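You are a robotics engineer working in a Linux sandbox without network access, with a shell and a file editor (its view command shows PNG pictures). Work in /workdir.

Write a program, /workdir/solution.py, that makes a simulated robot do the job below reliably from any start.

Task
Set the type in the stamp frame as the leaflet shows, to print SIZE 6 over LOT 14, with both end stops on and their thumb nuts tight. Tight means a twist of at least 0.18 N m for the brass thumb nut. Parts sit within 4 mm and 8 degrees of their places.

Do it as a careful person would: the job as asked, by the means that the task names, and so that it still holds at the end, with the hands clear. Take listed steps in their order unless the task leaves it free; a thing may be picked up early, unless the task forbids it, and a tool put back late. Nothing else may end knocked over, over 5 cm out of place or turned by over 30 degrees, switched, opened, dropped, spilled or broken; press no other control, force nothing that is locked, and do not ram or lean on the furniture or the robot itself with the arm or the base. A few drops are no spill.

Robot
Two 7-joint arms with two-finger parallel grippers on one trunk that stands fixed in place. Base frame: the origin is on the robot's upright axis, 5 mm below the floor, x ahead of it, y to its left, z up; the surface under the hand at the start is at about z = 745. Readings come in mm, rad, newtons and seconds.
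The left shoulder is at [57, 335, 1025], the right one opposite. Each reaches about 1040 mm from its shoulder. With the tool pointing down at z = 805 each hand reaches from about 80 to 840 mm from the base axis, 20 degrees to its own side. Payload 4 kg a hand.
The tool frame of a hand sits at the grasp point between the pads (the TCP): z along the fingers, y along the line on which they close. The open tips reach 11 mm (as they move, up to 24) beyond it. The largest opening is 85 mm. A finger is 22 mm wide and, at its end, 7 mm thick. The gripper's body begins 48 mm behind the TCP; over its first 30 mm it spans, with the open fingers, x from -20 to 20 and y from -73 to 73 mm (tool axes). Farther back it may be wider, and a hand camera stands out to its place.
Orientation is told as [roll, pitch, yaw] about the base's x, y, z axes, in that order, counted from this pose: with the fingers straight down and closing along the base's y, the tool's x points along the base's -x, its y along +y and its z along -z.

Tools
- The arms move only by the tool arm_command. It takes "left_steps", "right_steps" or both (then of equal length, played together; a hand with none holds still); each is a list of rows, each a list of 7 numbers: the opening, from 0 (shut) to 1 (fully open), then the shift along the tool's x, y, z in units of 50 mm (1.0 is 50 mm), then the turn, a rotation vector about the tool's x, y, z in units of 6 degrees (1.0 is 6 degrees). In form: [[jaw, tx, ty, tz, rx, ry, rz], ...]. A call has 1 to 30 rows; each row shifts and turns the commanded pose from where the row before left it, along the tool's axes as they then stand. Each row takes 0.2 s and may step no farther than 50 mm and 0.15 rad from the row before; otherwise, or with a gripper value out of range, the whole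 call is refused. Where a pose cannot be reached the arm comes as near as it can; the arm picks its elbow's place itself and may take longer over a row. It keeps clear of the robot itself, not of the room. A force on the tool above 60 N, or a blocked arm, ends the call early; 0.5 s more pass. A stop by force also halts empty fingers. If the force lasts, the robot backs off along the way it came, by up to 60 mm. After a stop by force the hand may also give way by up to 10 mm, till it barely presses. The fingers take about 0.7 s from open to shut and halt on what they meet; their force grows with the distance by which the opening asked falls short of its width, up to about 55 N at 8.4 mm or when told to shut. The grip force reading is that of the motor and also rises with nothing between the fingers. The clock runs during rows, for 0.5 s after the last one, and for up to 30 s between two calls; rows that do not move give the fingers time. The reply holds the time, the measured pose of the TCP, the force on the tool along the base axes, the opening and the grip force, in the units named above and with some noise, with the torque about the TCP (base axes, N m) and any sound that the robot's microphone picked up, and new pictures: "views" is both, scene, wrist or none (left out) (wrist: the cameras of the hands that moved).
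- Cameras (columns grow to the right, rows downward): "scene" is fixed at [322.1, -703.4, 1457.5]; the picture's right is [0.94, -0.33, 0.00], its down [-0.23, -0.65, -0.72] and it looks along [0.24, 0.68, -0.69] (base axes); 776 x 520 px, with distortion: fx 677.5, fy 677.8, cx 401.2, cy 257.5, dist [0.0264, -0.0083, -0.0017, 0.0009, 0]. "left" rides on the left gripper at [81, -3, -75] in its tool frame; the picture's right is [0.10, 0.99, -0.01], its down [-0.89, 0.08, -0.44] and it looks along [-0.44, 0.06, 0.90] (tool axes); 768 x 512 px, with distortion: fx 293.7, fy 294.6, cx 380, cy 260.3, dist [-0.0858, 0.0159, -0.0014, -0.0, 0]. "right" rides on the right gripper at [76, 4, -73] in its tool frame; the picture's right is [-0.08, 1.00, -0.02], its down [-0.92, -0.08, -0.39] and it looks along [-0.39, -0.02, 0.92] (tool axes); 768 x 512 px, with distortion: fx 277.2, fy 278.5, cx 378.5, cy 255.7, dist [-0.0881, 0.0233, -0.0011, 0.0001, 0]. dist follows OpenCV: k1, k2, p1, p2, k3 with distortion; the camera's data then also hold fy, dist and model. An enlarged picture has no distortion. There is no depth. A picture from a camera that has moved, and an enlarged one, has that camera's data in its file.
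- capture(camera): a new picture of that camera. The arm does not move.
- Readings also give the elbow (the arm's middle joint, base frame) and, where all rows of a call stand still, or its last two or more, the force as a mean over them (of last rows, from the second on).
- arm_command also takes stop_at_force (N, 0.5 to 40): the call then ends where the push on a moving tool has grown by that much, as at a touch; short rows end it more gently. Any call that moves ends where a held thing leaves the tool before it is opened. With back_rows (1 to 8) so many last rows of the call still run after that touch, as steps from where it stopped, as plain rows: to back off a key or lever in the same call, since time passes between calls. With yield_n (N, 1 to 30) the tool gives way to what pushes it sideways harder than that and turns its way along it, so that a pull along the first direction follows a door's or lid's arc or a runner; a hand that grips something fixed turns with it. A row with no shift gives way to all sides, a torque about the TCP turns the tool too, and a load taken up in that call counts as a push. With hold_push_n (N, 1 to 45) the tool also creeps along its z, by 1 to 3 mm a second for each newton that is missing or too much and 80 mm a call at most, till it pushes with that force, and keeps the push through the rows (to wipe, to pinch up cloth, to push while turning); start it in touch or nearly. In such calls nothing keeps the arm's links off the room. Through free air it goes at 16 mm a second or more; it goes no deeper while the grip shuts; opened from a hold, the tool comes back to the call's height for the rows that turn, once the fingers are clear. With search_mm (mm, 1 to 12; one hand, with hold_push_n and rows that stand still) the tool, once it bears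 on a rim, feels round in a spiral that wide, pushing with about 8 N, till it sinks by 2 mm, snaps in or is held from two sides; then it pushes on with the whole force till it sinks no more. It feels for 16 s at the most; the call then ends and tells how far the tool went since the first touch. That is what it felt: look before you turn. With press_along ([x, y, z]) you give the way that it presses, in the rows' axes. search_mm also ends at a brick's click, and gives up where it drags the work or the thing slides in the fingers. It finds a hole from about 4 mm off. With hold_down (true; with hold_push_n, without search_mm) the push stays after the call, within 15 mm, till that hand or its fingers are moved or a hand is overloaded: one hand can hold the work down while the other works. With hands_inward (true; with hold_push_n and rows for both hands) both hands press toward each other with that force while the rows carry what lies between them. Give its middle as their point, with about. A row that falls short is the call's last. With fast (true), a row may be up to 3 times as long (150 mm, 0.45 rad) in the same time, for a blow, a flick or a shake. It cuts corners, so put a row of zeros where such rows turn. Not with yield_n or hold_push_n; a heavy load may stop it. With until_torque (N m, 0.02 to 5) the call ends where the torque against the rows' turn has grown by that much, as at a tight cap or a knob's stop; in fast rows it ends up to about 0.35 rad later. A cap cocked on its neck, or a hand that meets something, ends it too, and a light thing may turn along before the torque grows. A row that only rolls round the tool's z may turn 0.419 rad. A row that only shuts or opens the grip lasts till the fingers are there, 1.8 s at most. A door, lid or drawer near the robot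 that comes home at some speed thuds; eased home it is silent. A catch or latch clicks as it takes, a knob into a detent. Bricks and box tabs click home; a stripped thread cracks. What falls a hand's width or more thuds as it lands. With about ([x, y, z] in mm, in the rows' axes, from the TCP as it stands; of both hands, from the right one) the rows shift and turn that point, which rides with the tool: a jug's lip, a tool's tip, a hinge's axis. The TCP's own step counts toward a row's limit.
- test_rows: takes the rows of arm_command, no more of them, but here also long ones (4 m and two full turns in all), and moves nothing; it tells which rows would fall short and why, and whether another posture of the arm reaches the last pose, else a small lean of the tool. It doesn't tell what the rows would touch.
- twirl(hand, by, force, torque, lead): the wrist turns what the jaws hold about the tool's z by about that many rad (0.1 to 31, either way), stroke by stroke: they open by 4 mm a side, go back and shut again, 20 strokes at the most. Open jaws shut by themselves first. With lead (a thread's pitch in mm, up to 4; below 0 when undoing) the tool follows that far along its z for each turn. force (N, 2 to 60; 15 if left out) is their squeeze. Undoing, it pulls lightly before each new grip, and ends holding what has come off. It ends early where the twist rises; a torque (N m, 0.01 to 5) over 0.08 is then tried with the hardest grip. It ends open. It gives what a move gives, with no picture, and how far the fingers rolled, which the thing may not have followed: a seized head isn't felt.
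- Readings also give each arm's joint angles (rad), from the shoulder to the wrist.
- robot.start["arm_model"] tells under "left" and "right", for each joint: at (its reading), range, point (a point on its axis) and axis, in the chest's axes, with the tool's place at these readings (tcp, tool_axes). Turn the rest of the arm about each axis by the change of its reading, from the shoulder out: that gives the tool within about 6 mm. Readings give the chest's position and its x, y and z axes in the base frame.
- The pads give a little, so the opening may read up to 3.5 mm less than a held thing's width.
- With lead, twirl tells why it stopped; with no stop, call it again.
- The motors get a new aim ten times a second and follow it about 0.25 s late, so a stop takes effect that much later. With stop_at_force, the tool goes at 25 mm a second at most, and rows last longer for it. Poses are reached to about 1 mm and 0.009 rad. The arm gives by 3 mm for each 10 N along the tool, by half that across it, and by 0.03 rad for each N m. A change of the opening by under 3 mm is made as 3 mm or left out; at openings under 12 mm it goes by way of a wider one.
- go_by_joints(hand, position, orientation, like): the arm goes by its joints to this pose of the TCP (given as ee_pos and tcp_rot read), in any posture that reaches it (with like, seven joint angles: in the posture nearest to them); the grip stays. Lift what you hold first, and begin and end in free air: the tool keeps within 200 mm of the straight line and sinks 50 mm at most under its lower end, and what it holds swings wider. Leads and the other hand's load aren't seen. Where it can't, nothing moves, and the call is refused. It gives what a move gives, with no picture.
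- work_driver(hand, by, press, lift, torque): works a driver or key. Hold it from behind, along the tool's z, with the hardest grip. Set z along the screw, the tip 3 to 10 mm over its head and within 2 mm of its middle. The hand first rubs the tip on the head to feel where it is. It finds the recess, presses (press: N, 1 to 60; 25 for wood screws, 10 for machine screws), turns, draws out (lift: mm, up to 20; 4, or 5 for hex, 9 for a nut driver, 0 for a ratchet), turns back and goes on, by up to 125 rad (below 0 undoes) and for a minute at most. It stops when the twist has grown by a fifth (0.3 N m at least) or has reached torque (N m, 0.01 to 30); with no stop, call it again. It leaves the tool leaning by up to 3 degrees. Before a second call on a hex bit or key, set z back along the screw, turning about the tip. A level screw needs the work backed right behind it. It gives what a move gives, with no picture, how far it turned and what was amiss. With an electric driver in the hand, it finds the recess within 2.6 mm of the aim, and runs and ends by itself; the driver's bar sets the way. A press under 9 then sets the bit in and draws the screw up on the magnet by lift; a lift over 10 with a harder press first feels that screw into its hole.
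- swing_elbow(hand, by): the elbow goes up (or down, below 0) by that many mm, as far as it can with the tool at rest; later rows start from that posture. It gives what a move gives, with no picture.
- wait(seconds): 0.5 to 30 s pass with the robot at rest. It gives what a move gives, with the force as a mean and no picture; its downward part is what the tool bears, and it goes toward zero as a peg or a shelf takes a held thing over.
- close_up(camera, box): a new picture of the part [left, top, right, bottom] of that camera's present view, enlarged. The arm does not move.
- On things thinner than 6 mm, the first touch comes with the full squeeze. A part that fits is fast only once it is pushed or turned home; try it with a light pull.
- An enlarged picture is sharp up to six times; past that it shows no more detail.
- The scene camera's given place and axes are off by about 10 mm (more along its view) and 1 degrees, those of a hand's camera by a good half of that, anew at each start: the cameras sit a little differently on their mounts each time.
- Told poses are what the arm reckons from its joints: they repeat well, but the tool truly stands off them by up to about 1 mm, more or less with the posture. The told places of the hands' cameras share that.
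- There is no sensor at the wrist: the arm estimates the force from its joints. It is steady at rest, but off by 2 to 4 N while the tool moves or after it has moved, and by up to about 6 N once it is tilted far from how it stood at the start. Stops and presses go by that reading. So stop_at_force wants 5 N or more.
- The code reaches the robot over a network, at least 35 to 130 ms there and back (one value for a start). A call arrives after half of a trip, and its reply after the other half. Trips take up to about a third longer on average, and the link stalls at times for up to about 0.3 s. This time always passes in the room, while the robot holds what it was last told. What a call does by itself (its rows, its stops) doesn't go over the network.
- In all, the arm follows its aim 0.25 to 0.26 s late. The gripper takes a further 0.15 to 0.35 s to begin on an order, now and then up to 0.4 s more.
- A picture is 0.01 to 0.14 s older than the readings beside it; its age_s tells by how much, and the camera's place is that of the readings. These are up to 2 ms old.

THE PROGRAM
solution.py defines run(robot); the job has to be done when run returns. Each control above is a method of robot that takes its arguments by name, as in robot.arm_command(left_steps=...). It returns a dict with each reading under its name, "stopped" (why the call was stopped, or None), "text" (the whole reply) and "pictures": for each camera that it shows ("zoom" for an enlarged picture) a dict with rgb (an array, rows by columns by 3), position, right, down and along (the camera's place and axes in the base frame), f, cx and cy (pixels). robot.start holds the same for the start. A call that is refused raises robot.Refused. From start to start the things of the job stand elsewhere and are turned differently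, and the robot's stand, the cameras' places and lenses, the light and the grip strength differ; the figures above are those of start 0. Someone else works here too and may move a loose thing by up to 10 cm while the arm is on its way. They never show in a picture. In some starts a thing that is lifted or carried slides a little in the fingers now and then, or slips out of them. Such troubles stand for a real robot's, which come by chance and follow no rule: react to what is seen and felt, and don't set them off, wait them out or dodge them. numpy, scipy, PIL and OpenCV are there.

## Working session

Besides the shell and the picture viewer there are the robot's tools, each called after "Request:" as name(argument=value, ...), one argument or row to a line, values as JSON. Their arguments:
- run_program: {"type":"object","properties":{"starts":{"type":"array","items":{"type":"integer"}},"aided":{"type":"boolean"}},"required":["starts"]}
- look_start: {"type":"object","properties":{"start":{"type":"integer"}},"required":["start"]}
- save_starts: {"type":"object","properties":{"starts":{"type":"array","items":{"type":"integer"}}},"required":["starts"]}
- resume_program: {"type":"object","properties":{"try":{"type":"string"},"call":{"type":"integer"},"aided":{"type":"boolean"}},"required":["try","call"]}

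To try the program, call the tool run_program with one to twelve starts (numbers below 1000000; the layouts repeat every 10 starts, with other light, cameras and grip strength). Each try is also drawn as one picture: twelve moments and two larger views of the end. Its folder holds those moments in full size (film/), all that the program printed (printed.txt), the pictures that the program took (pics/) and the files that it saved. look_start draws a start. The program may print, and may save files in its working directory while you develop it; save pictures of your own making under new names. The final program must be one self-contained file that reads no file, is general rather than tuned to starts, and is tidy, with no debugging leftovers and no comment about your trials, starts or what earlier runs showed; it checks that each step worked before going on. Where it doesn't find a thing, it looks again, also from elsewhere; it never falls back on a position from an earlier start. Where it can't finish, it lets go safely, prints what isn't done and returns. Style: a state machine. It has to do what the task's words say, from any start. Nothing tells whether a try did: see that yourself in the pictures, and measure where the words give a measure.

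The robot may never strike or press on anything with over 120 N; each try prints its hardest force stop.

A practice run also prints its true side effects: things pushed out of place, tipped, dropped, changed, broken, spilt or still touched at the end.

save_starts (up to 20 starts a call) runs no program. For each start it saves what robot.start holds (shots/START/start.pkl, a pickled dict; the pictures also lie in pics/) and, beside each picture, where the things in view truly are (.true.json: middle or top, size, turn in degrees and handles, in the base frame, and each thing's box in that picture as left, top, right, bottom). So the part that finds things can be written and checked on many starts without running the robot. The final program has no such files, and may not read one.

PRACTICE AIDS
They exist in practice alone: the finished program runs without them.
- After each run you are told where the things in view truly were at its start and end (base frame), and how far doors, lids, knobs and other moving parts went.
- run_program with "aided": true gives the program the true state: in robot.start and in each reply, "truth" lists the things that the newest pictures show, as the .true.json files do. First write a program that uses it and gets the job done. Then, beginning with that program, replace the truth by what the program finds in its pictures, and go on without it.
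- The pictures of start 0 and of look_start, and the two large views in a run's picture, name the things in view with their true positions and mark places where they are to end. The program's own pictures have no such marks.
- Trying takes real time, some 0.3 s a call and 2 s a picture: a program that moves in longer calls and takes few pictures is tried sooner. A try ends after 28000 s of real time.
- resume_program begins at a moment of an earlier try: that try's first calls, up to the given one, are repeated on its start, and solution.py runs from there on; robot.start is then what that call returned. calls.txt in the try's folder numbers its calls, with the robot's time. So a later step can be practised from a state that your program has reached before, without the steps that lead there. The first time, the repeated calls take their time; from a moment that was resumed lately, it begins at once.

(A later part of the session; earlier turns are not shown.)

View /workdir/v/scenes_a.png

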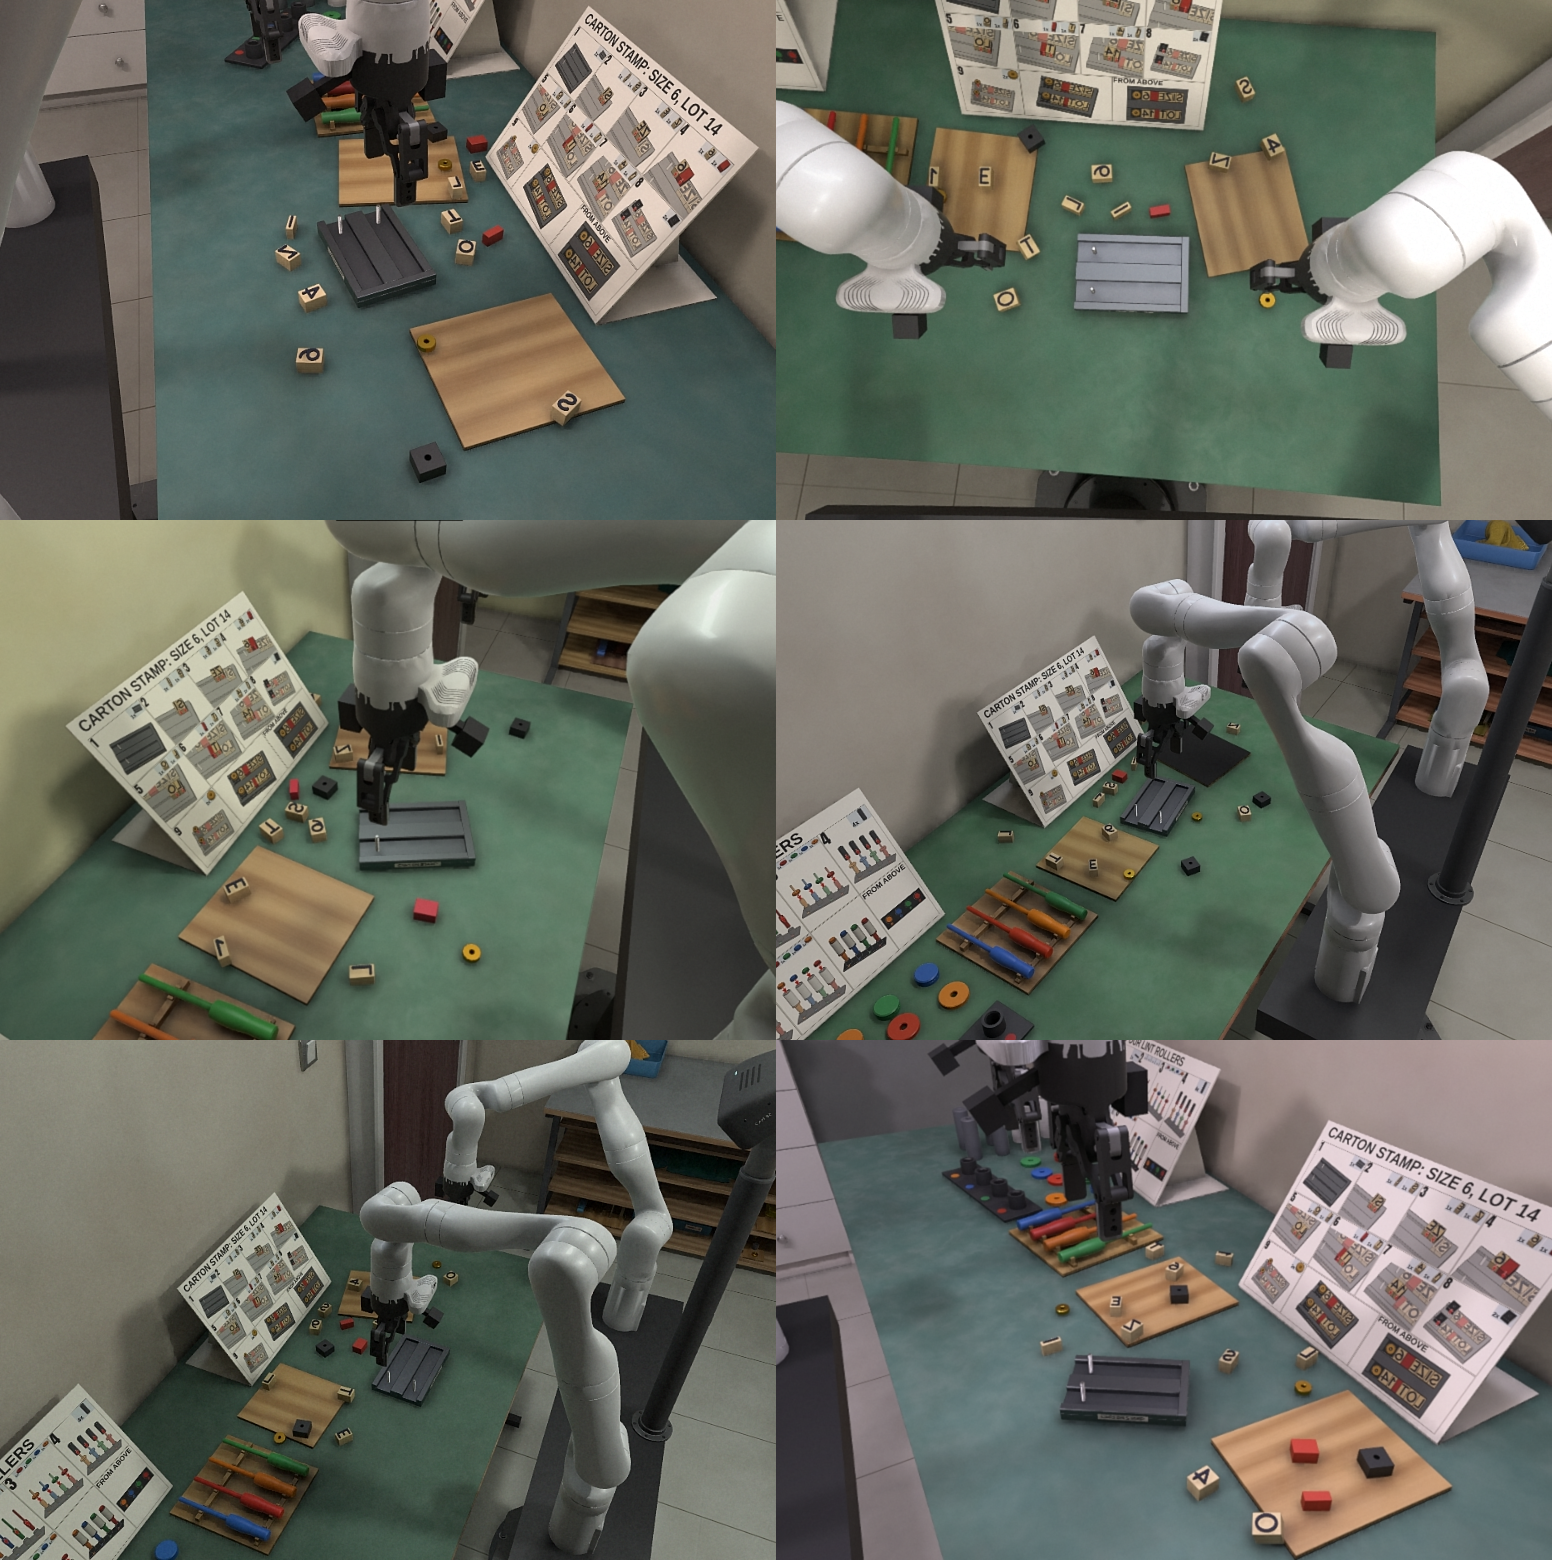

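View /workdir/v/scenes_b.png

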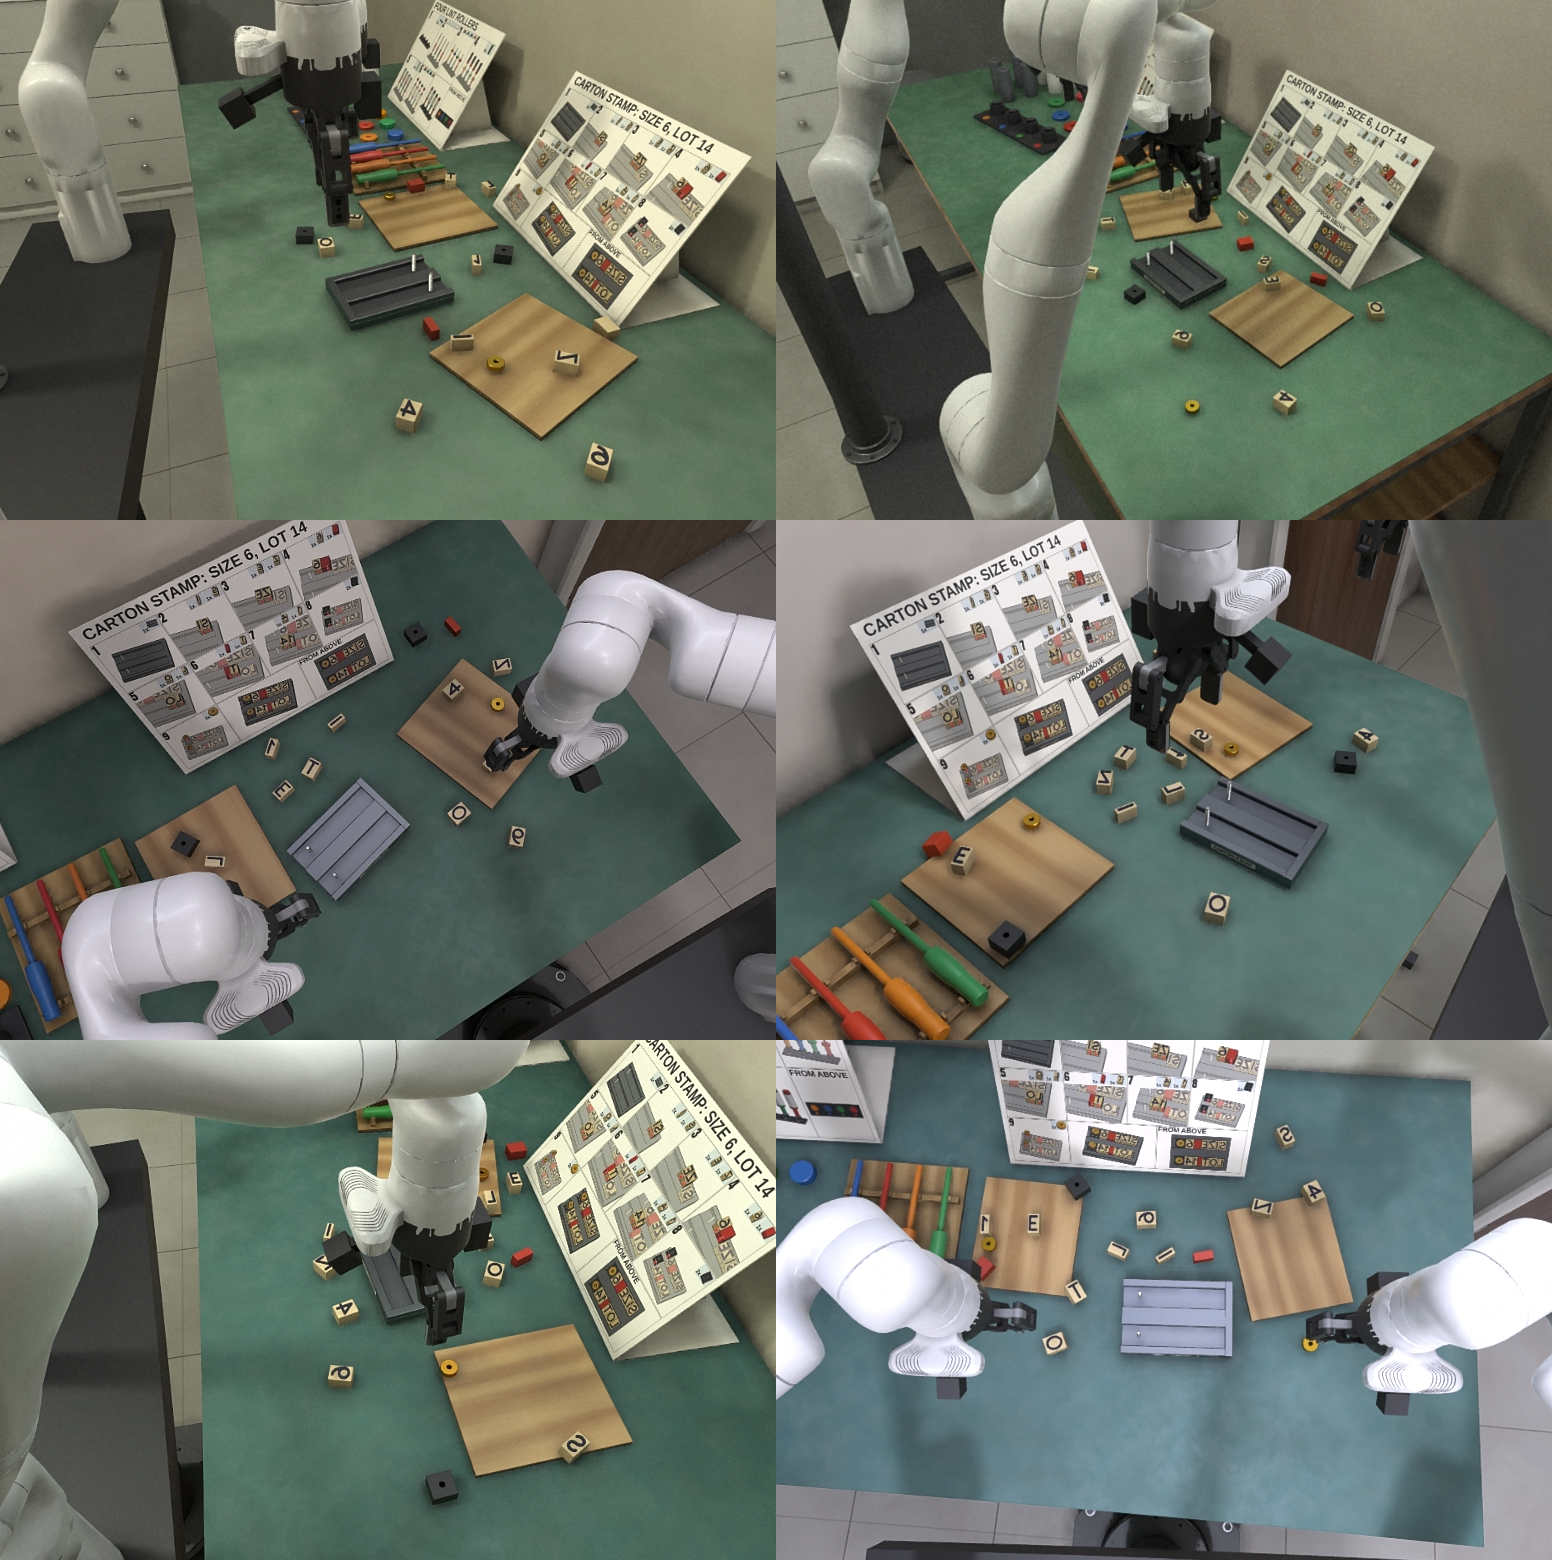

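```bash
cd /workdir; mkdir -p dev; cat > dev/base.py <<'E'
import numpy as np, cv2, pickle, time
from scipy.spatial.transform import Rotation as Rot
R0=np.diag([-1.,1,-1])
def rot_of(rpy): return Rot.from_euler('xyz',rpy).as_matrix()@R0
def down(yaw,pitch=0,roll=0): return rot_of([roll,pitch,yaw])
class Bot:
    def __init__(s,robot):
        s.r=robot; s.last=robot.start; s.n=0
    def pose(s,h): return np.array(s.last[h+'_ee_pos'],float), rot_of(s.last[h+'_tcp_rot'])
    def rows(s,p,R,p1,R1,jaw,step=45,ang=0.14):
        rv=Rot.from_matrix(R.T@R1).as_rotvec()
        n=max(1,int(np.ceil(max(np.linalg.norm(p1-p)/step,np.linalg.norm(rv)/ang))))
        out=[];Rc=R
        for i in range(n):
            out.append([jaw,*(Rc.T@(p1-p)/n/50),*(np.degrees(rv)/n/6)])
            Rc=Rc@Rot.from_rotvec(rv/n).as_matrix()
        return [[float(x) for x in r] for r in out]
    def move(s,h,p1,R1=None,jaw=1,step=45,still=0,**kw):
        p,R=s.pose(h)
        if R1 is None:R1=R
        rows=s.rows(p,R,np.array(p1,float),R1,jaw,step)+[[jaw,0,0,0,0,0,0]]*still
        for i in range(0,len(rows),30):
            s.last=s.r.arm_command(**{h+'_steps':rows[i:i+30]},**kw)
            if s.last['stopped']: print('STOP',s.last['stopped']);break
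        q,Q=s.pose(h)
        print('move',h,np.round(p1,1),'err',np.round(q-p1,1),np.round(Rot.from_matrix(Q@R1.T).as_rotvec(),3),'t',s.last['t'],'F',s.last[h+'_ft_force'],'w',s.last[h+'_width'],s.last[h+'_gripper_force'],'q',s.last[h+'_joint angles'])
        return s.last
    def save(s,name,rep):
        pickle.dump(dict(rep),open(name+'.pkl','wb'))
E
cat dev/base.py > solution.py; cat >> solution.py <<'E'
def run(robot):
    b=Bot(robot)
    print(robot.start['truth'])
    b.move('right',[640,-10,1000],down(0,-0.6))
    r=robot.capture(camera='right'); print(r['text']); print(r.keys())
    for box in ([192,0,576,256],[192,128,576,384],[256,60,512,230]):
        r=robot.close_up(camera='right',box=box); print(r['text'],{k:v for k,v in r['pictures']['zoom'].items() if k!='rgb'},r['pictures']['zoom']['rgb'].shape)
    b.move('right',[600,12,880],down(0))
    r=robot.capture(camera='right')
    r=robot.close_up(camera='right',box=[192,64,576,320])
    b.move('right',[480,12,860],down(0,-0.5))
    r=robot.capture(camera='right')
    r=robot.close_up(camera='right',box=[192,128,576,384])
    print(r['truth'])
E
```

```text
(no output)
```

Request:
run_program(
  starts=[0],
  aided=true,
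)

```text
start 0: the program ran to its end; ended at 7 s after 11 calls; force stops 0; side effects: none; picture: runs/002_start0/film.png
truly, at the start (base frame, mm): stamp frame middle [558.0, 12.0, 770.0], turned -88.0 degrees; letter s block middle [678.0, -339.0, 765.0], turned 113.0 degrees; letter i block middle [456.0, 116.0, 757.0], turned 155.0 degrees; letter z block middle [433.0, 49.0, 757.0], turned 27.0 degrees; letter e block middle [799.0, 149.0, 757.0], turned 173.0 degrees; wide spacer middle [836.0, 228.0, 755.0], turned 87.0 degrees; figure six block middle [411.0, -153.0, 757.0], turned 68.0 degrees; letter l block middle [737.0, 110.0, 765.0], turned -10.0 degrees; letter o block middle [689.0, -36.0, 757.0], turned 147.0 degrees; letter t block middle [699.0, 39.0, 757.0], turned -177.0 degrees; narrow spacer middle [746.0, -15.0, 755.0], turned 106.0 degrees; figure one block middle [711.0, 269.0, 765.0], turned 42.0 degrees; figure four block middle [444.0, -46.0, 757.0], turned -81.0 degrees; end stop middle [775.0, 281.0, 762.0], turned 8.0 degrees; end stop middle [497.0, -342.0, 755.0], turned -90.0 degrees; brass thumb nut middle [751.0, 182.0, 758.0], turned -99.0 degrees
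truly, at the end (base frame, mm): stamp frame middle [558.0, 12.0, 770.0], turned -88.0 degrees; letter s block middle [678.0, -339.0, 765.0], turned 113.0 degrees; letter i block middle [456.0, 116.0, 757.0], turned 155.0 degrees; letter z block middle [433.0, 49.0, 757.0], turned 27.0 degrees; letter e block middle [799.0, 149.0, 757.0], turned 173.0 degrees; wide spacer middle [836.0, 228.0, 755.0], turned 87.0 degrees; figure six block middle [411.0, -153.0, 757.0], turned 68.0 degrees; letter l block middle [737.0, 110.0, 765.0], turned -10.0 degrees; letter o block middle [689.0, -36.0, 757.0], turned 147.0 degrees; letter t block middle [699.0, 39.0, 757.0], turned -177.0 degrees; narrow spacer middle [746.0, -15.0, 755.0], turned 106.0 degrees; figure one block middle [711.0, 269.0, 765.0], turned 42.0 degrees; figure four block middle [444.0, -46.0, 757.0], turned -81.0 degrees; end stop middle [775.0, 281.0, 762.0], turned 8.0 degrees; end stop middle [497.0, -342.0, 755.0], turned -90.0 degrees; brass thumb nut middle [751.0, 182.0, 758.0], turned -99.0 degrees
0.5] w 85.1 0.0 q [0.34, 1.0, -0.6, 0.908, 0.508, 1.349, 2.327]
move right [480  12 860] err [-0.3 -0.4 -1.3] [0. 0. 0.] t 7.2 F [0.9, 0.3, 1.1] w 85.1 0.0 q [0.878, 0.597, -0.026, 1.854, 0.871, 0.531, 1.515]
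[{'name': 'stamp frame', 'centre': [558.0, 12.0, 770.0], 'size': [180.0, 123.0, 50.0], 'yaw': -88.0, 'tilt': 0, 'foot_top_z': [745.0, 795.0]}, {'name': 'letter s block', 'centre': [678.0, -339.0, 765.0], 'size': [20.0, 33.0, 25.0], 'yaw': 113.0, 'tilt': 0, 'foot_top_z': [752.0, 777.0]}, {'name': 'letter i block', 'centre': [456.0, 116.0, 757.0], 'size': [11.0, 33.0, 25.0], 'yaw': 155.0, 'tilt': 0, 'foot_top_z': [745.0, 769.0]}, {'name': 'letter z block', 'centre': [433.0, 49.0, 757.0], 'size': [22.0, 33.0, 25.0], 'yaw': 27.0, 'tilt': 0, 'foot_top_z': [745.0, 769.0]}, {'name': 'letter e block', 'centre': [799.0, 149.0, 757.0], 'size': [19.0, 33.0, 25.0], 'yaw': 173.0, 'tilt': 0, 'foot_top_z': [745.0, 769.0]}, {'name': 'wide spacer', 'centre': [836.0, 228.0, 755.0], 'size': [24.0, 33.0, 20.0], 'yaw': 87.0, 'tilt': 0, 'foot_top_z': [745.0, 765.0]}, {'name': 'figure six block', 'centre': [411.0, -153.0, 757.0], 'size': [24.0, 33.0, 25.0], 'yaw': 68.0, 'tilt': 0, 'foot_top_z': [745.0, 769.0]}, {'name': 'letter l block', 'centre': [737.0, 110.0, 765.0], 'size': [17.0, 33.0, 25.0], 'yaw': -10.0, 'tilt': 0, 'foot_top_z': [752.0, 777.0]}, {'name': 'letter o block', 'centre': [689.0, -36.0, 757.0], 'size': [27.0, 33.0, 25.0], 'yaw': 147.0, 'tilt': 0, 'foot_top_z': [745.0, 769.0]}, {'name': 'letter t block', 'centre': [699.0, 39.0, 757.0], 'size': [23.0, 33.0, 25.0], 'yaw': -177.0, 'tilt': 0, 'foot_top_z': [745.0, 769.0]}, {'name': 'narrow spacer', 'centre': [746.0, -15.0, 755.0], 'size': [14.0, 33.0, 20.0], 'yaw': 106.0, 'tilt': 0, 'foot_top_z': [745.0, 765.0]}, {'name': 'figure one block', 'centre': [711.0, 269.0, 765.0], 'size': [15.0, 33.0, 25.0], 'yaw': 42.0, 'tilt': 0, 'foot_top_z': [752.0, 777.0]}, {'name': 'figure four block', 'centre': [444.0, -46.0, 757.0], 'size': [25.0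, 33.0, 25.0], 'yaw': -81.0, 'tilt': 0, 'foot_top_z': [745.0, 769.0]}, {'name': 'end stop', 'centre': [775.0, 281.0, 762.0], 'size': [32.0, 33.0, 20.0], 'yaw': 8.0, 'tilt': 0, 'foot_top_z': [752.0, 773.0]}, {'name': 'end stop', 'centre': [497.0, -342.0, 755.0], 'size': [32.0, 33.0, 20.0], 'yaw': -90.0, 'tilt': 0, 'foot_top_z': [745.0, 765.0]}, {'name': 'brass thumb nut', 'centre': [751.0, 182.0, 758.0], 'size': [26.0, 26.0, 12.0], 'yaw': -99.0, 'tilt': 0, 'foot_top_z': [752.0, 765.0]}]
```

```bash
cd /workdir; ls -R runs/002_start0; cat runs/002_start0/calls.txt; cut -c1-600 runs/002_start0/printed.txt
```

```text
runs/002_start0:
calls.txt
film
film.png
pics
printed.txt
solution.py

runs/002_start0/film:
00_0s.png
01_0s.png
02_0s.png
03_7s.png
04_7s.png
05_7s.png
06_7s.png
07_7s.png
08_7s.png
09_7s.png
10_7s.png
11_7s.png

runs/002_start0/pics:
000_left.json
000_left.png
000_right.json
000_right.png
000_scene.json
000_scene.png
002_right.json
002_right.png
003_zoom.json
003_zoom.png
004_zoom.json
004_zoom.png
005_zoom.json
005_zoom.png
007_right.json
007_right.png
008_zoom.json
008_zoom.png
011_right.json
011_right.png
012_zoom.json
012_zoom.png
1 1.7 s arm_command
2 1.8 s capture
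3 1.9 s close_up
4 2.0 s close_up
5 2.1 s close_up
6 4.5 s arm_command
7 4.6 s capture
8 4.7 s close_up
9 7.2 s arm_command
10 7.3 s capture
11 7.4 s close_up
[{'name': 'stamp frame', 'centre': [558.0, 12.0, 770.0], 'size': [180.0, 123.0, 50.0], 'yaw': -88.0, 'tilt': 0, 'foot_top_z': [745.0, 795.0]}, {'name': 'letter s block', 'centre': [678.0, -339.0, 765.0], 'size': [20.0, 33.0, 25.0], 'yaw': 113.0, 'tilt': 0, 'foot_top_z': [752.0, 777.0]}, {'name': 'letter i block', 'centre': [456.0, 116.0, 757.0], 'size': [11.0, 33.0, 25.0], 'yaw': 155.0, 'tilt': 0, 'foot_top_z': [745.0, 769.0]}, {'name': 'letter z block', 'centre': [433.0, 49.0, 757.0], 'size': [22.0, 33.0, 25.0], 'yaw': 27.0, 'tilt': 0, 'foot_top_z': [745.0, 769.0]}, {'name': 'letter e block',
move right [ 640  -10 1000] err [-0.5  1.7 -0.1] [-0.003  0.003  0.001] t 1.7 F [0.4, 0.6, -0.4] w 85.1 0.0 q [0.419, 0.618, -0.433, 1.386, 0.86, 0.881, 1.953]
taken
dict_keys(['stopped', 'text', 'taken', 'truth', 'pictures'])
1.84 times; it has an f, cx and cy of its own {'position': array([ 537.3,   -6. , 1019.5]), 'right': array([0.0573, 0.9965, 0.0603]), 'down': array([ 0.5357, -0.0817,  0.8405]), 'along': array([ 0.8424, -0.0158, -0.5385]), 'f': 511.0, 'cx': 372.8, 'cy': 509.6, 'age_s': 0.129} (512, 768, 3)
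1.89 times; it has an f, cx and cy of its own {'position': array([ 537.3,   -6.1, 1019.5]), 'right': array([0.0576, 0.9965, 0.0605]), 'down': array([ 0.5355, -0.082 ,  0.8406]), 'along': array([ 0.8426, -0.016 , -0.5383]), 'f': 523.8, 'cx': 372.3, 'cy': 254.5, 'age_s': 0.106} (512, 768, 3)
2.84 times; it has an f, cx and cy of its own {'position': array([ 537.3,   -6.1, 1019.4]), 'right': array([0.0576, 0.9965, 0.0605]), 'down': array([ 0.5354, -0.082 ,  0.8406]), 'along': array([ 0.8427, -0.016 , -0.5382]), 'f': 787.2, 'cx': 367.1, 'cy': 584.2, 'age_s': 0.116} (512, 768, 3)
move right [600  12 880] err [ 1.8 -1.4  0.7] [ 0.003 -0.002 -0.002] t 4.5 F [0.3, 1.5, 0.5] w 85.1 0.0 q [0.34, 1.0, -0.6, 0.908, 0.508, 1.349, 2.327]
move right [480  12 860] err [-0.3 -0.4 -1.3] [0. 0. 0.] t 7.2 F [0.9, 0.3, 1.1] w 85.1 0.0 q [0.878, 0.597, -0.026, 1.854, 0.871, 0.531, 1.515]
[{'name': 'stamp frame', 'centre': [558.0, 12.0, 770.0], 'size': [180.0, 123.0, 50.0], 'yaw': -88.0, 'tilt': 0, 'foot_top_z': [745.0, 795.0]}, {'name': 'letter s block', 'centre': [678.0, -339.0, 765.0], 'size': [20.0, 33.0, 25.0], 'yaw': 113.0, 'tilt': 0, 'foot_top_z': [752.0, 777.0]}, {'name': 'letter i block', 'centre': [456.0, 116.0, 757.0], 'size': [11.0, 33.0, 25.0], 'yaw': 155.0, 'tilt': 0, 'foot_top_z': [745.0, 769.0]}, {'name': 'letter z block', 'centre': [433.0, 49.0, 757.0], 'size': [22.0, 33.0, 25.0], 'yaw': 27.0, 'tilt': 0, 'foot_top_z': [745.0, 769.0]}, {'name': 'letter e block',
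```

View /workdir/runs/002_start0/film.png

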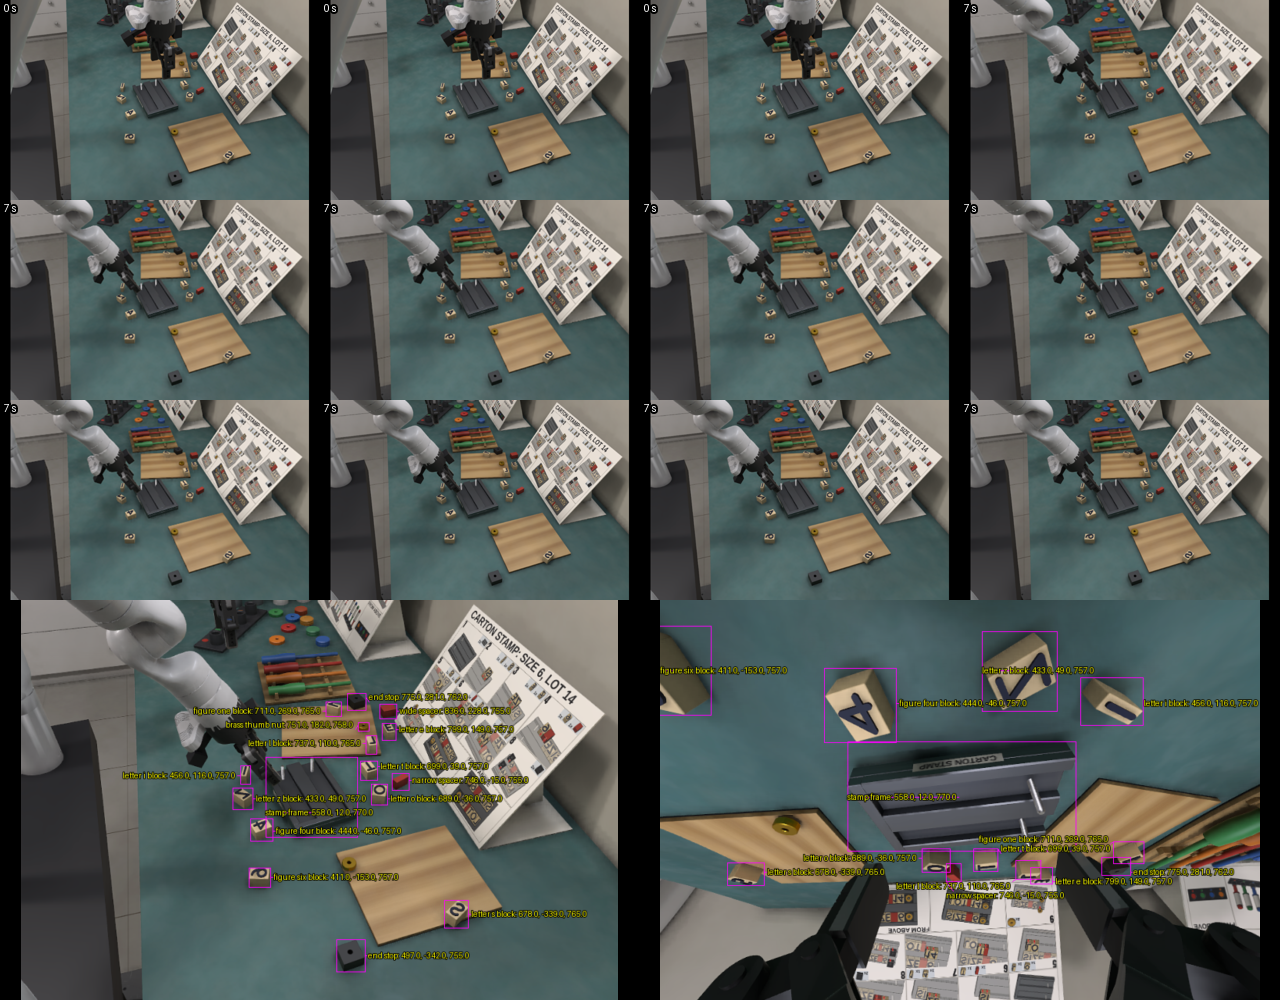

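```bash
cd /workdir; cat > dev/mont.py <<'E'
import cv2,numpy as np,sys
def mont(files,out,cols=2,rot=False,scale=1):
    ims=[cv2.imread(f) if isinstance(f,str) else f for f in files]
    if rot: ims=[i[::-1,::-1] for i in ims]
    if scale!=1: ims=[cv2.resize(i,None,fx=scale,fy=scale,interpolation=cv2.INTER_AREA) for i in ims]
    h=max(i.shape[0] for i in ims);w=max(i.shape[1] for i in ims)
    n=-(-len(ims)//cols)
    M=np.zeros((n*h,cols*w,3),np.uint8)
    for k,i in enumerate(ims):
        i=i.copy()
        if isinstance(files[k],str): cv2.putText(i,files[k].split('/')[-1][:-4],(3,14),0,0.5,(0,255,255),1)
        M[k//cols*h:k//cols*h+i.shape[0],k%cols*w:k%cols*w+i.shape[1]]=i
    cv2.imwrite(out,M)
if __name__=='__main__':
    a=sys.argv[1:]
    mont(a[4:],a[0],int(a[1]),a[2]=='r',float(a[3]))
E
P=runs/002_start0/pics; python3 dev/mont.py v/m.png 2 r 1 $P/002_right.png $P/004_zoom.png $P/005_zoom.png $P/007_right.png $P/008_zoom.png $P/012_zoom.png
```

```text
(no output)
```

View /workdir/v/m.png

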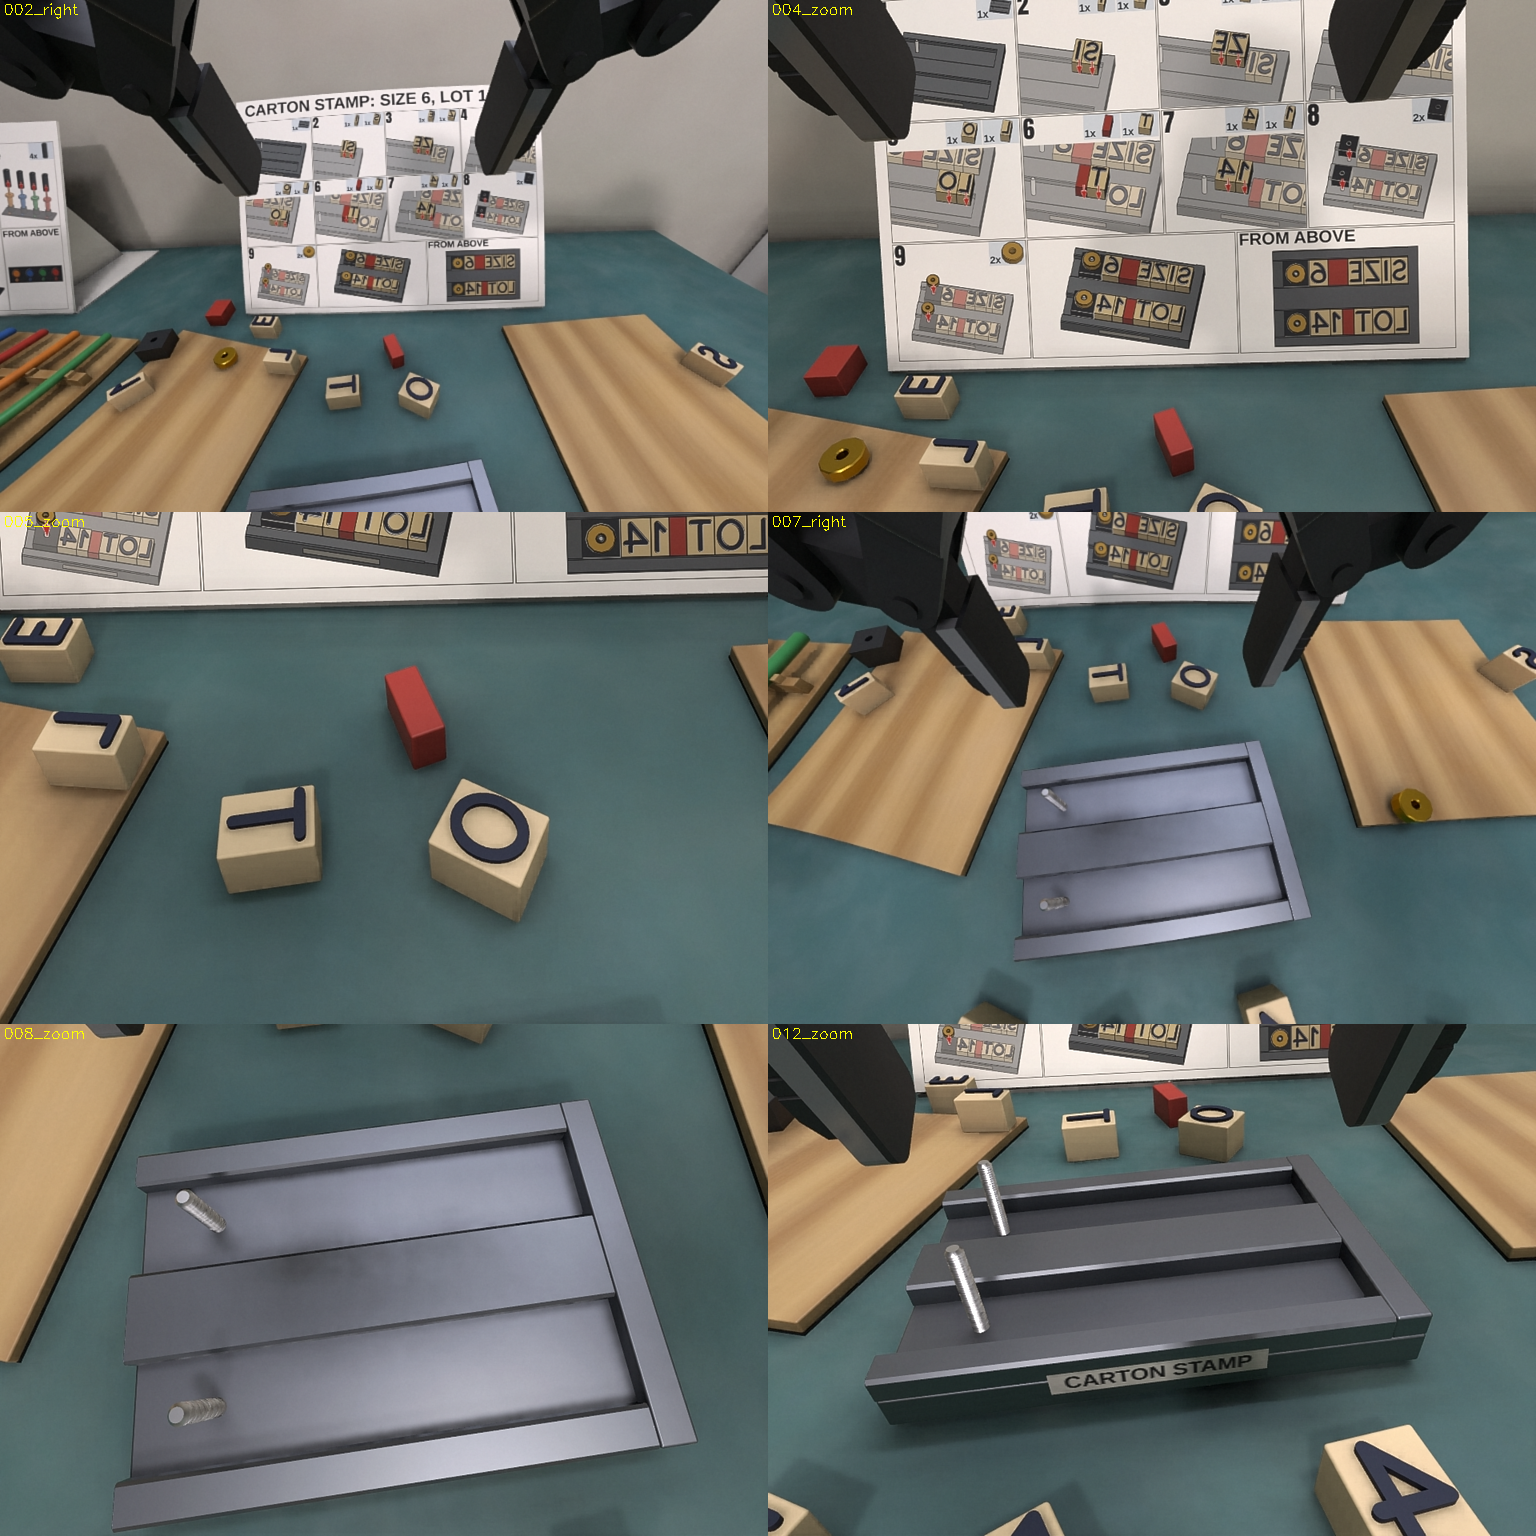

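```bash
cd /workdir; cat dev/base.py > solution.py; cat >> solution.py <<'E'
def proj(pic,P):
    M=np.array([pic['right'],pic['down'],pic['along']]); q=M@(np.array(P)-pic['position']); x,y=q[:2]/q[2]
    k1,k2,p1,p2,k3=pic['dist']; r=x*x+y*y; d=1+k1*r+k2*r*r
    return np.array([pic['f']*x*d+pic['cx'],pic['fy']*y*d+pic['cy']]),q[2]
def run(robot):
    b=Bot(robot); h='right'
    pic=robot.start['pictures'][h]; p,R=b.pose(h)
    M=np.array([pic['right'],pic['down'],pic['along']]).T
    cp=R.T@(pic['position']-p); cR=R.T@M
    def cam():
        p,R=b.pose(h); M=R@cR
        return dict(pic,position=p+R@cp,right=M[:,0],down=M[:,1],along=M[:,2])
    def zoom(P,size):
        u,d=proj(cam(),P); w=size/d*pic['f']/2
        robot.close_up(camera=h,box=[int(max(0,u[0]-1.5*w)),int(max(0,u[1]-w)),int(min(768,u[0]+1.5*w)),int(min(512,u[1]+w))])
    def view(P,yaw,pitch,dist,size,roll=0,full=True):
        R=Rot.from_euler('z',yaw).as_matrix()@down(0,pitch,roll)
        d=R@cR@np.array([0,-0.1,1.]); d/=np.linalg.norm(d)
        b.move(h,np.array(P)-d*dist-R@cp,R,still=2)
        if full: robot.capture(camera=h)
        zoom(P,size)
    b.move('left',[350,450,1050])
    b.move(h,[600,-100,950])
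    for i in range(3):
        r=robot.wait(seconds=0.5); print(r['t'],r['right_ee_pos'],r['right_tcp_rot'],r['right_ft_force'])
    for d in [0,0,1,1,1,1,-1,-1,-1,-1,0.3,0.3,0.3,0.3,10,-10]:
        r=b.last=robot.arm_command(right_steps=[[1,0,d/50,0,0,0,0]]); print(d,r['t'],r['right_ee_pos'],r['right_tcp_rot'],r['right_ft_force'])
    print(r['text'])
    r=robot.test_rows(right_steps=[[1,0,0,0,0,0,5]]*12); print(r['text'],[k for k in r])
    r=robot.test_rows(right_steps=[[1,0,0,0,0,0,-5]]*12); print({k:v for k,v in r.items() if k!='truth'})
    F=[558,12,765]
    view(F,0,0.3,230,160)
    view(F,0,-0.3,230,160)
    view(F,-0.5,0,230,190)
    view(F,0.8,0,230,190)
    view(F,1.57,0,230,200)
    view(F,1.57,-0.4,230,190)
    view(F,2.4,0,230,190)
    view(F,3.1,0,230,160)
E
```

```text
(no output)
```

Request:
run_program(
  starts=[0],
  aided=true,
)

```text
start 0: the program ran to its end; ended at 37 s after 47 calls; force stops 0; side effects: none; picture: runs/003_start0/film.png
truly, at the start (base frame, mm): stamp frame middle [558.0, 12.0, 770.0], turned -88.0 degrees; letter s block middle [678.0, -339.0, 765.0], turned 113.0 degrees; letter i block middle [456.0, 116.0, 757.0], turned 155.0 degrees; letter z block middle [433.0, 49.0, 757.0], turned 27.0 degrees; letter e block middle [799.0, 149.0, 757.0], turned 173.0 degrees; wide spacer middle [836.0, 228.0, 755.0], turned 87.0 degrees; figure six block middle [411.0, -153.0, 757.0], turned 68.0 degrees; letter l block middle [737.0, 110.0, 765.0], turned -10.0 degrees; letter o block middle [689.0, -36.0, 757.0], turned 147.0 degrees; letter t block middle [699.0, 39.0, 757.0], turned -177.0 degrees; narrow spacer middle [746.0, -15.0, 755.0], turned 106.0 degrees; figure one block middle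 [711.0, 269.0, 765.0], turned 42.0 degrees; figure four block middle [444.0, -46.0, 757.0], turned -81.0 degrees; end stop middle [775.0, 281.0, 762.0], turned 8.0 degrees; end stop middle [497.0, -342.0, 755.0], turned -90.0 degrees; brass thumb nut middle [751.0, 182.0, 758.0], turned -99.0 degrees
truly, at the end (base frame, mm): stamp frame middle [558.0, 12.0, 770.0], turned -88.0 degrees; letter s block middle [678.0, -339.0, 765.0], turned 113.0 degrees; letter i block middle [456.0, 116.0, 757.0], turned 155.0 degrees; letter z block middle [433.0, 49.0, 757.0], turned 27.0 degrees; letter e block middle [799.0, 149.0, 757.0], turned 173.0 degrees; wide spacer middle [836.0, 228.0, 755.0], turned 87.0 degrees; figure six block middle [411.0, -153.0, 757.0], turned 68.0 degrees; letter l block middle [737.0, 110.0, 765.0], turned -10.0 degrees; letter o block middle [689.0, -36.0, 757.0], turned 147.0 degrees; letter t block middle [699.0, 39.0, 757.0], turned -177.0 degrees; narrow spacer middle [746.0, -15.0, 755.0], turned 106.0 degrees; figure one block middle [711.0, 269.0, 765.0], turned 42.0 degrees; figure four block middle [444.0, -46.0, 757.0], turned -81.0 degrees; end stop middle [775.0, 281.0, 762.0], turned 8.0 degrees; end stop middle [497.0, -342.0, 755.0], turned -90.0 degrees; brass thumb nut middle [751.0, 182.0, 758.0], turned -99.0 degrees
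left_ft_force: [0.3, 0.2, 0.5]
left_wrist_torque: [0.09, -0.13, 0.02]
left_width: 85.1
left_gripper_force: 0.0
left_joint angles: [-1.562, 0.525, -1.735, 1.796, 0.522, 1.457, 2.882]
left_elbow: [48.9, 535.8, 1392.2]
right_ee_pos: [599.7, -98.2, 950.5]
right_tcp_rot: [0.002, 0.0, 0.0]
right_ft_force: [0.9, 0.8, -0.6]
right_wrist_torque: [-0.18, -0.14, -0.08]
right_width: 85.1
right_gripper_force: 0.0
right_joint angles: [0.136, 0.813, -0.607, 1.065, 0.435, 1.381, 2.471]
right_elbow: [360.8, -294.9, 1316.9]
right joints allow a turn about the tool's z of: [6.283, -0.698]
chest position: [-0.1, -0.1, 1024.7]
chest axes: [[1.0, 0.0, 0.0], [0.0, 1.0, 0.0], [0.0, 0.0, 1.0]]
every row is in reach ['stopped', 'text', 'every row is in reach', 'truth', 'pictures']
{'stopped': None, 'text': 'right hand would fall short: row 3, 4, 5, 6, 7, 8 (row 3: joint 6, 7 at its end (1 is at the shoulder); short by 1.0 mm and 0.541 rad; another posture of the arm reaches the last pose)', 'right hand would fall short': 'row 3, 4, 5, 6, 7, 8 (row 3: joint 6, 7 at its end (1 is at the shoulder); short by 1.0 mm and 0.541 rad; another posture of the arm reaches the last pose)', 'pictures': {}}
move right [606.6  10.6 902.7] err [ -0.8 -10.    3.6] [ 0.    -0.024  0.   ] t 22.9 F [-0.8, 0.5, 2.0] w 85.1 0.3 q [0.459, 1.295, -0.557, 0.106, 0.396, 1.993, 2.58]
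move right [520.3  10.6 906.1] err [ 0.4  0.1 -0.3] [ 0.002  0.002 -0.002] t 25.7 F [0.9, 1.0, -0.4] w 85.1 0.0 q [0.463, 0.654, -0.463, 1.527, 0.644, 0.897, 1.948]
move right [562.3   8.  910.9] err [-0.9  0.9 -0.5] [-0.006 -0.002  0.002] t 27.9 F [-1.1, 0.1, -0.4] w 85.1 0.1 q [0.398, 0.86, -0.452, 1.051, 0.356, 1.302, 1.84]
move right [563.   15.1 910.9] err [ 0.5 -0.9  0.1] [ 0.001  0.001 -0.001] t 31.2 F [0.9, -0.2, 0.6] w 85.1 0.0 q [0.305, 0.934, -0.731, 1.018, 0.578, 1.374, 3.018]
move right [559.4  17.7 910.9] err [ 2.  -1.8  0.7] [ 0.002 -0.    -0.411] t 33.3 F [0.4, 0.6, 0.2] w 85.1 0.0 q [0.192, 1.374, -1.84, 1.018, 1.541, 1.899, 3.06]
move right [559.4 -39.6 901.6] err [-0.3 50.2  9.3] [-0.35   0.067 -0.371] t 34.3 F [1.5, 0.8, 0.8] w 85.1 0.0 q [0.161, 1.424, -1.944, 1.103, 1.611, 1.923, 3.056]
move right [554.8  16.9 910.9] err [ 4.4 -6.5 -0.4] [ 0.046  0.01  -1.206] t 35.3 F [1.5, 1.0, 0.9] w 85.1 0.2 q [0.161, 1.424, -1.943, 1.101, 1.609, 1.925, 3.056]
move right [552.4  13.6 910.9] err [ 6.8 -3.2 -0.4] [ 0.043  0.028 -1.906] t 36.4 F [1.5, 1.0, 0.8] w 85.1 0.2 q [0.161, 1.424, -1.943, 1.101, 1.609, 1.925, 3.056]
```

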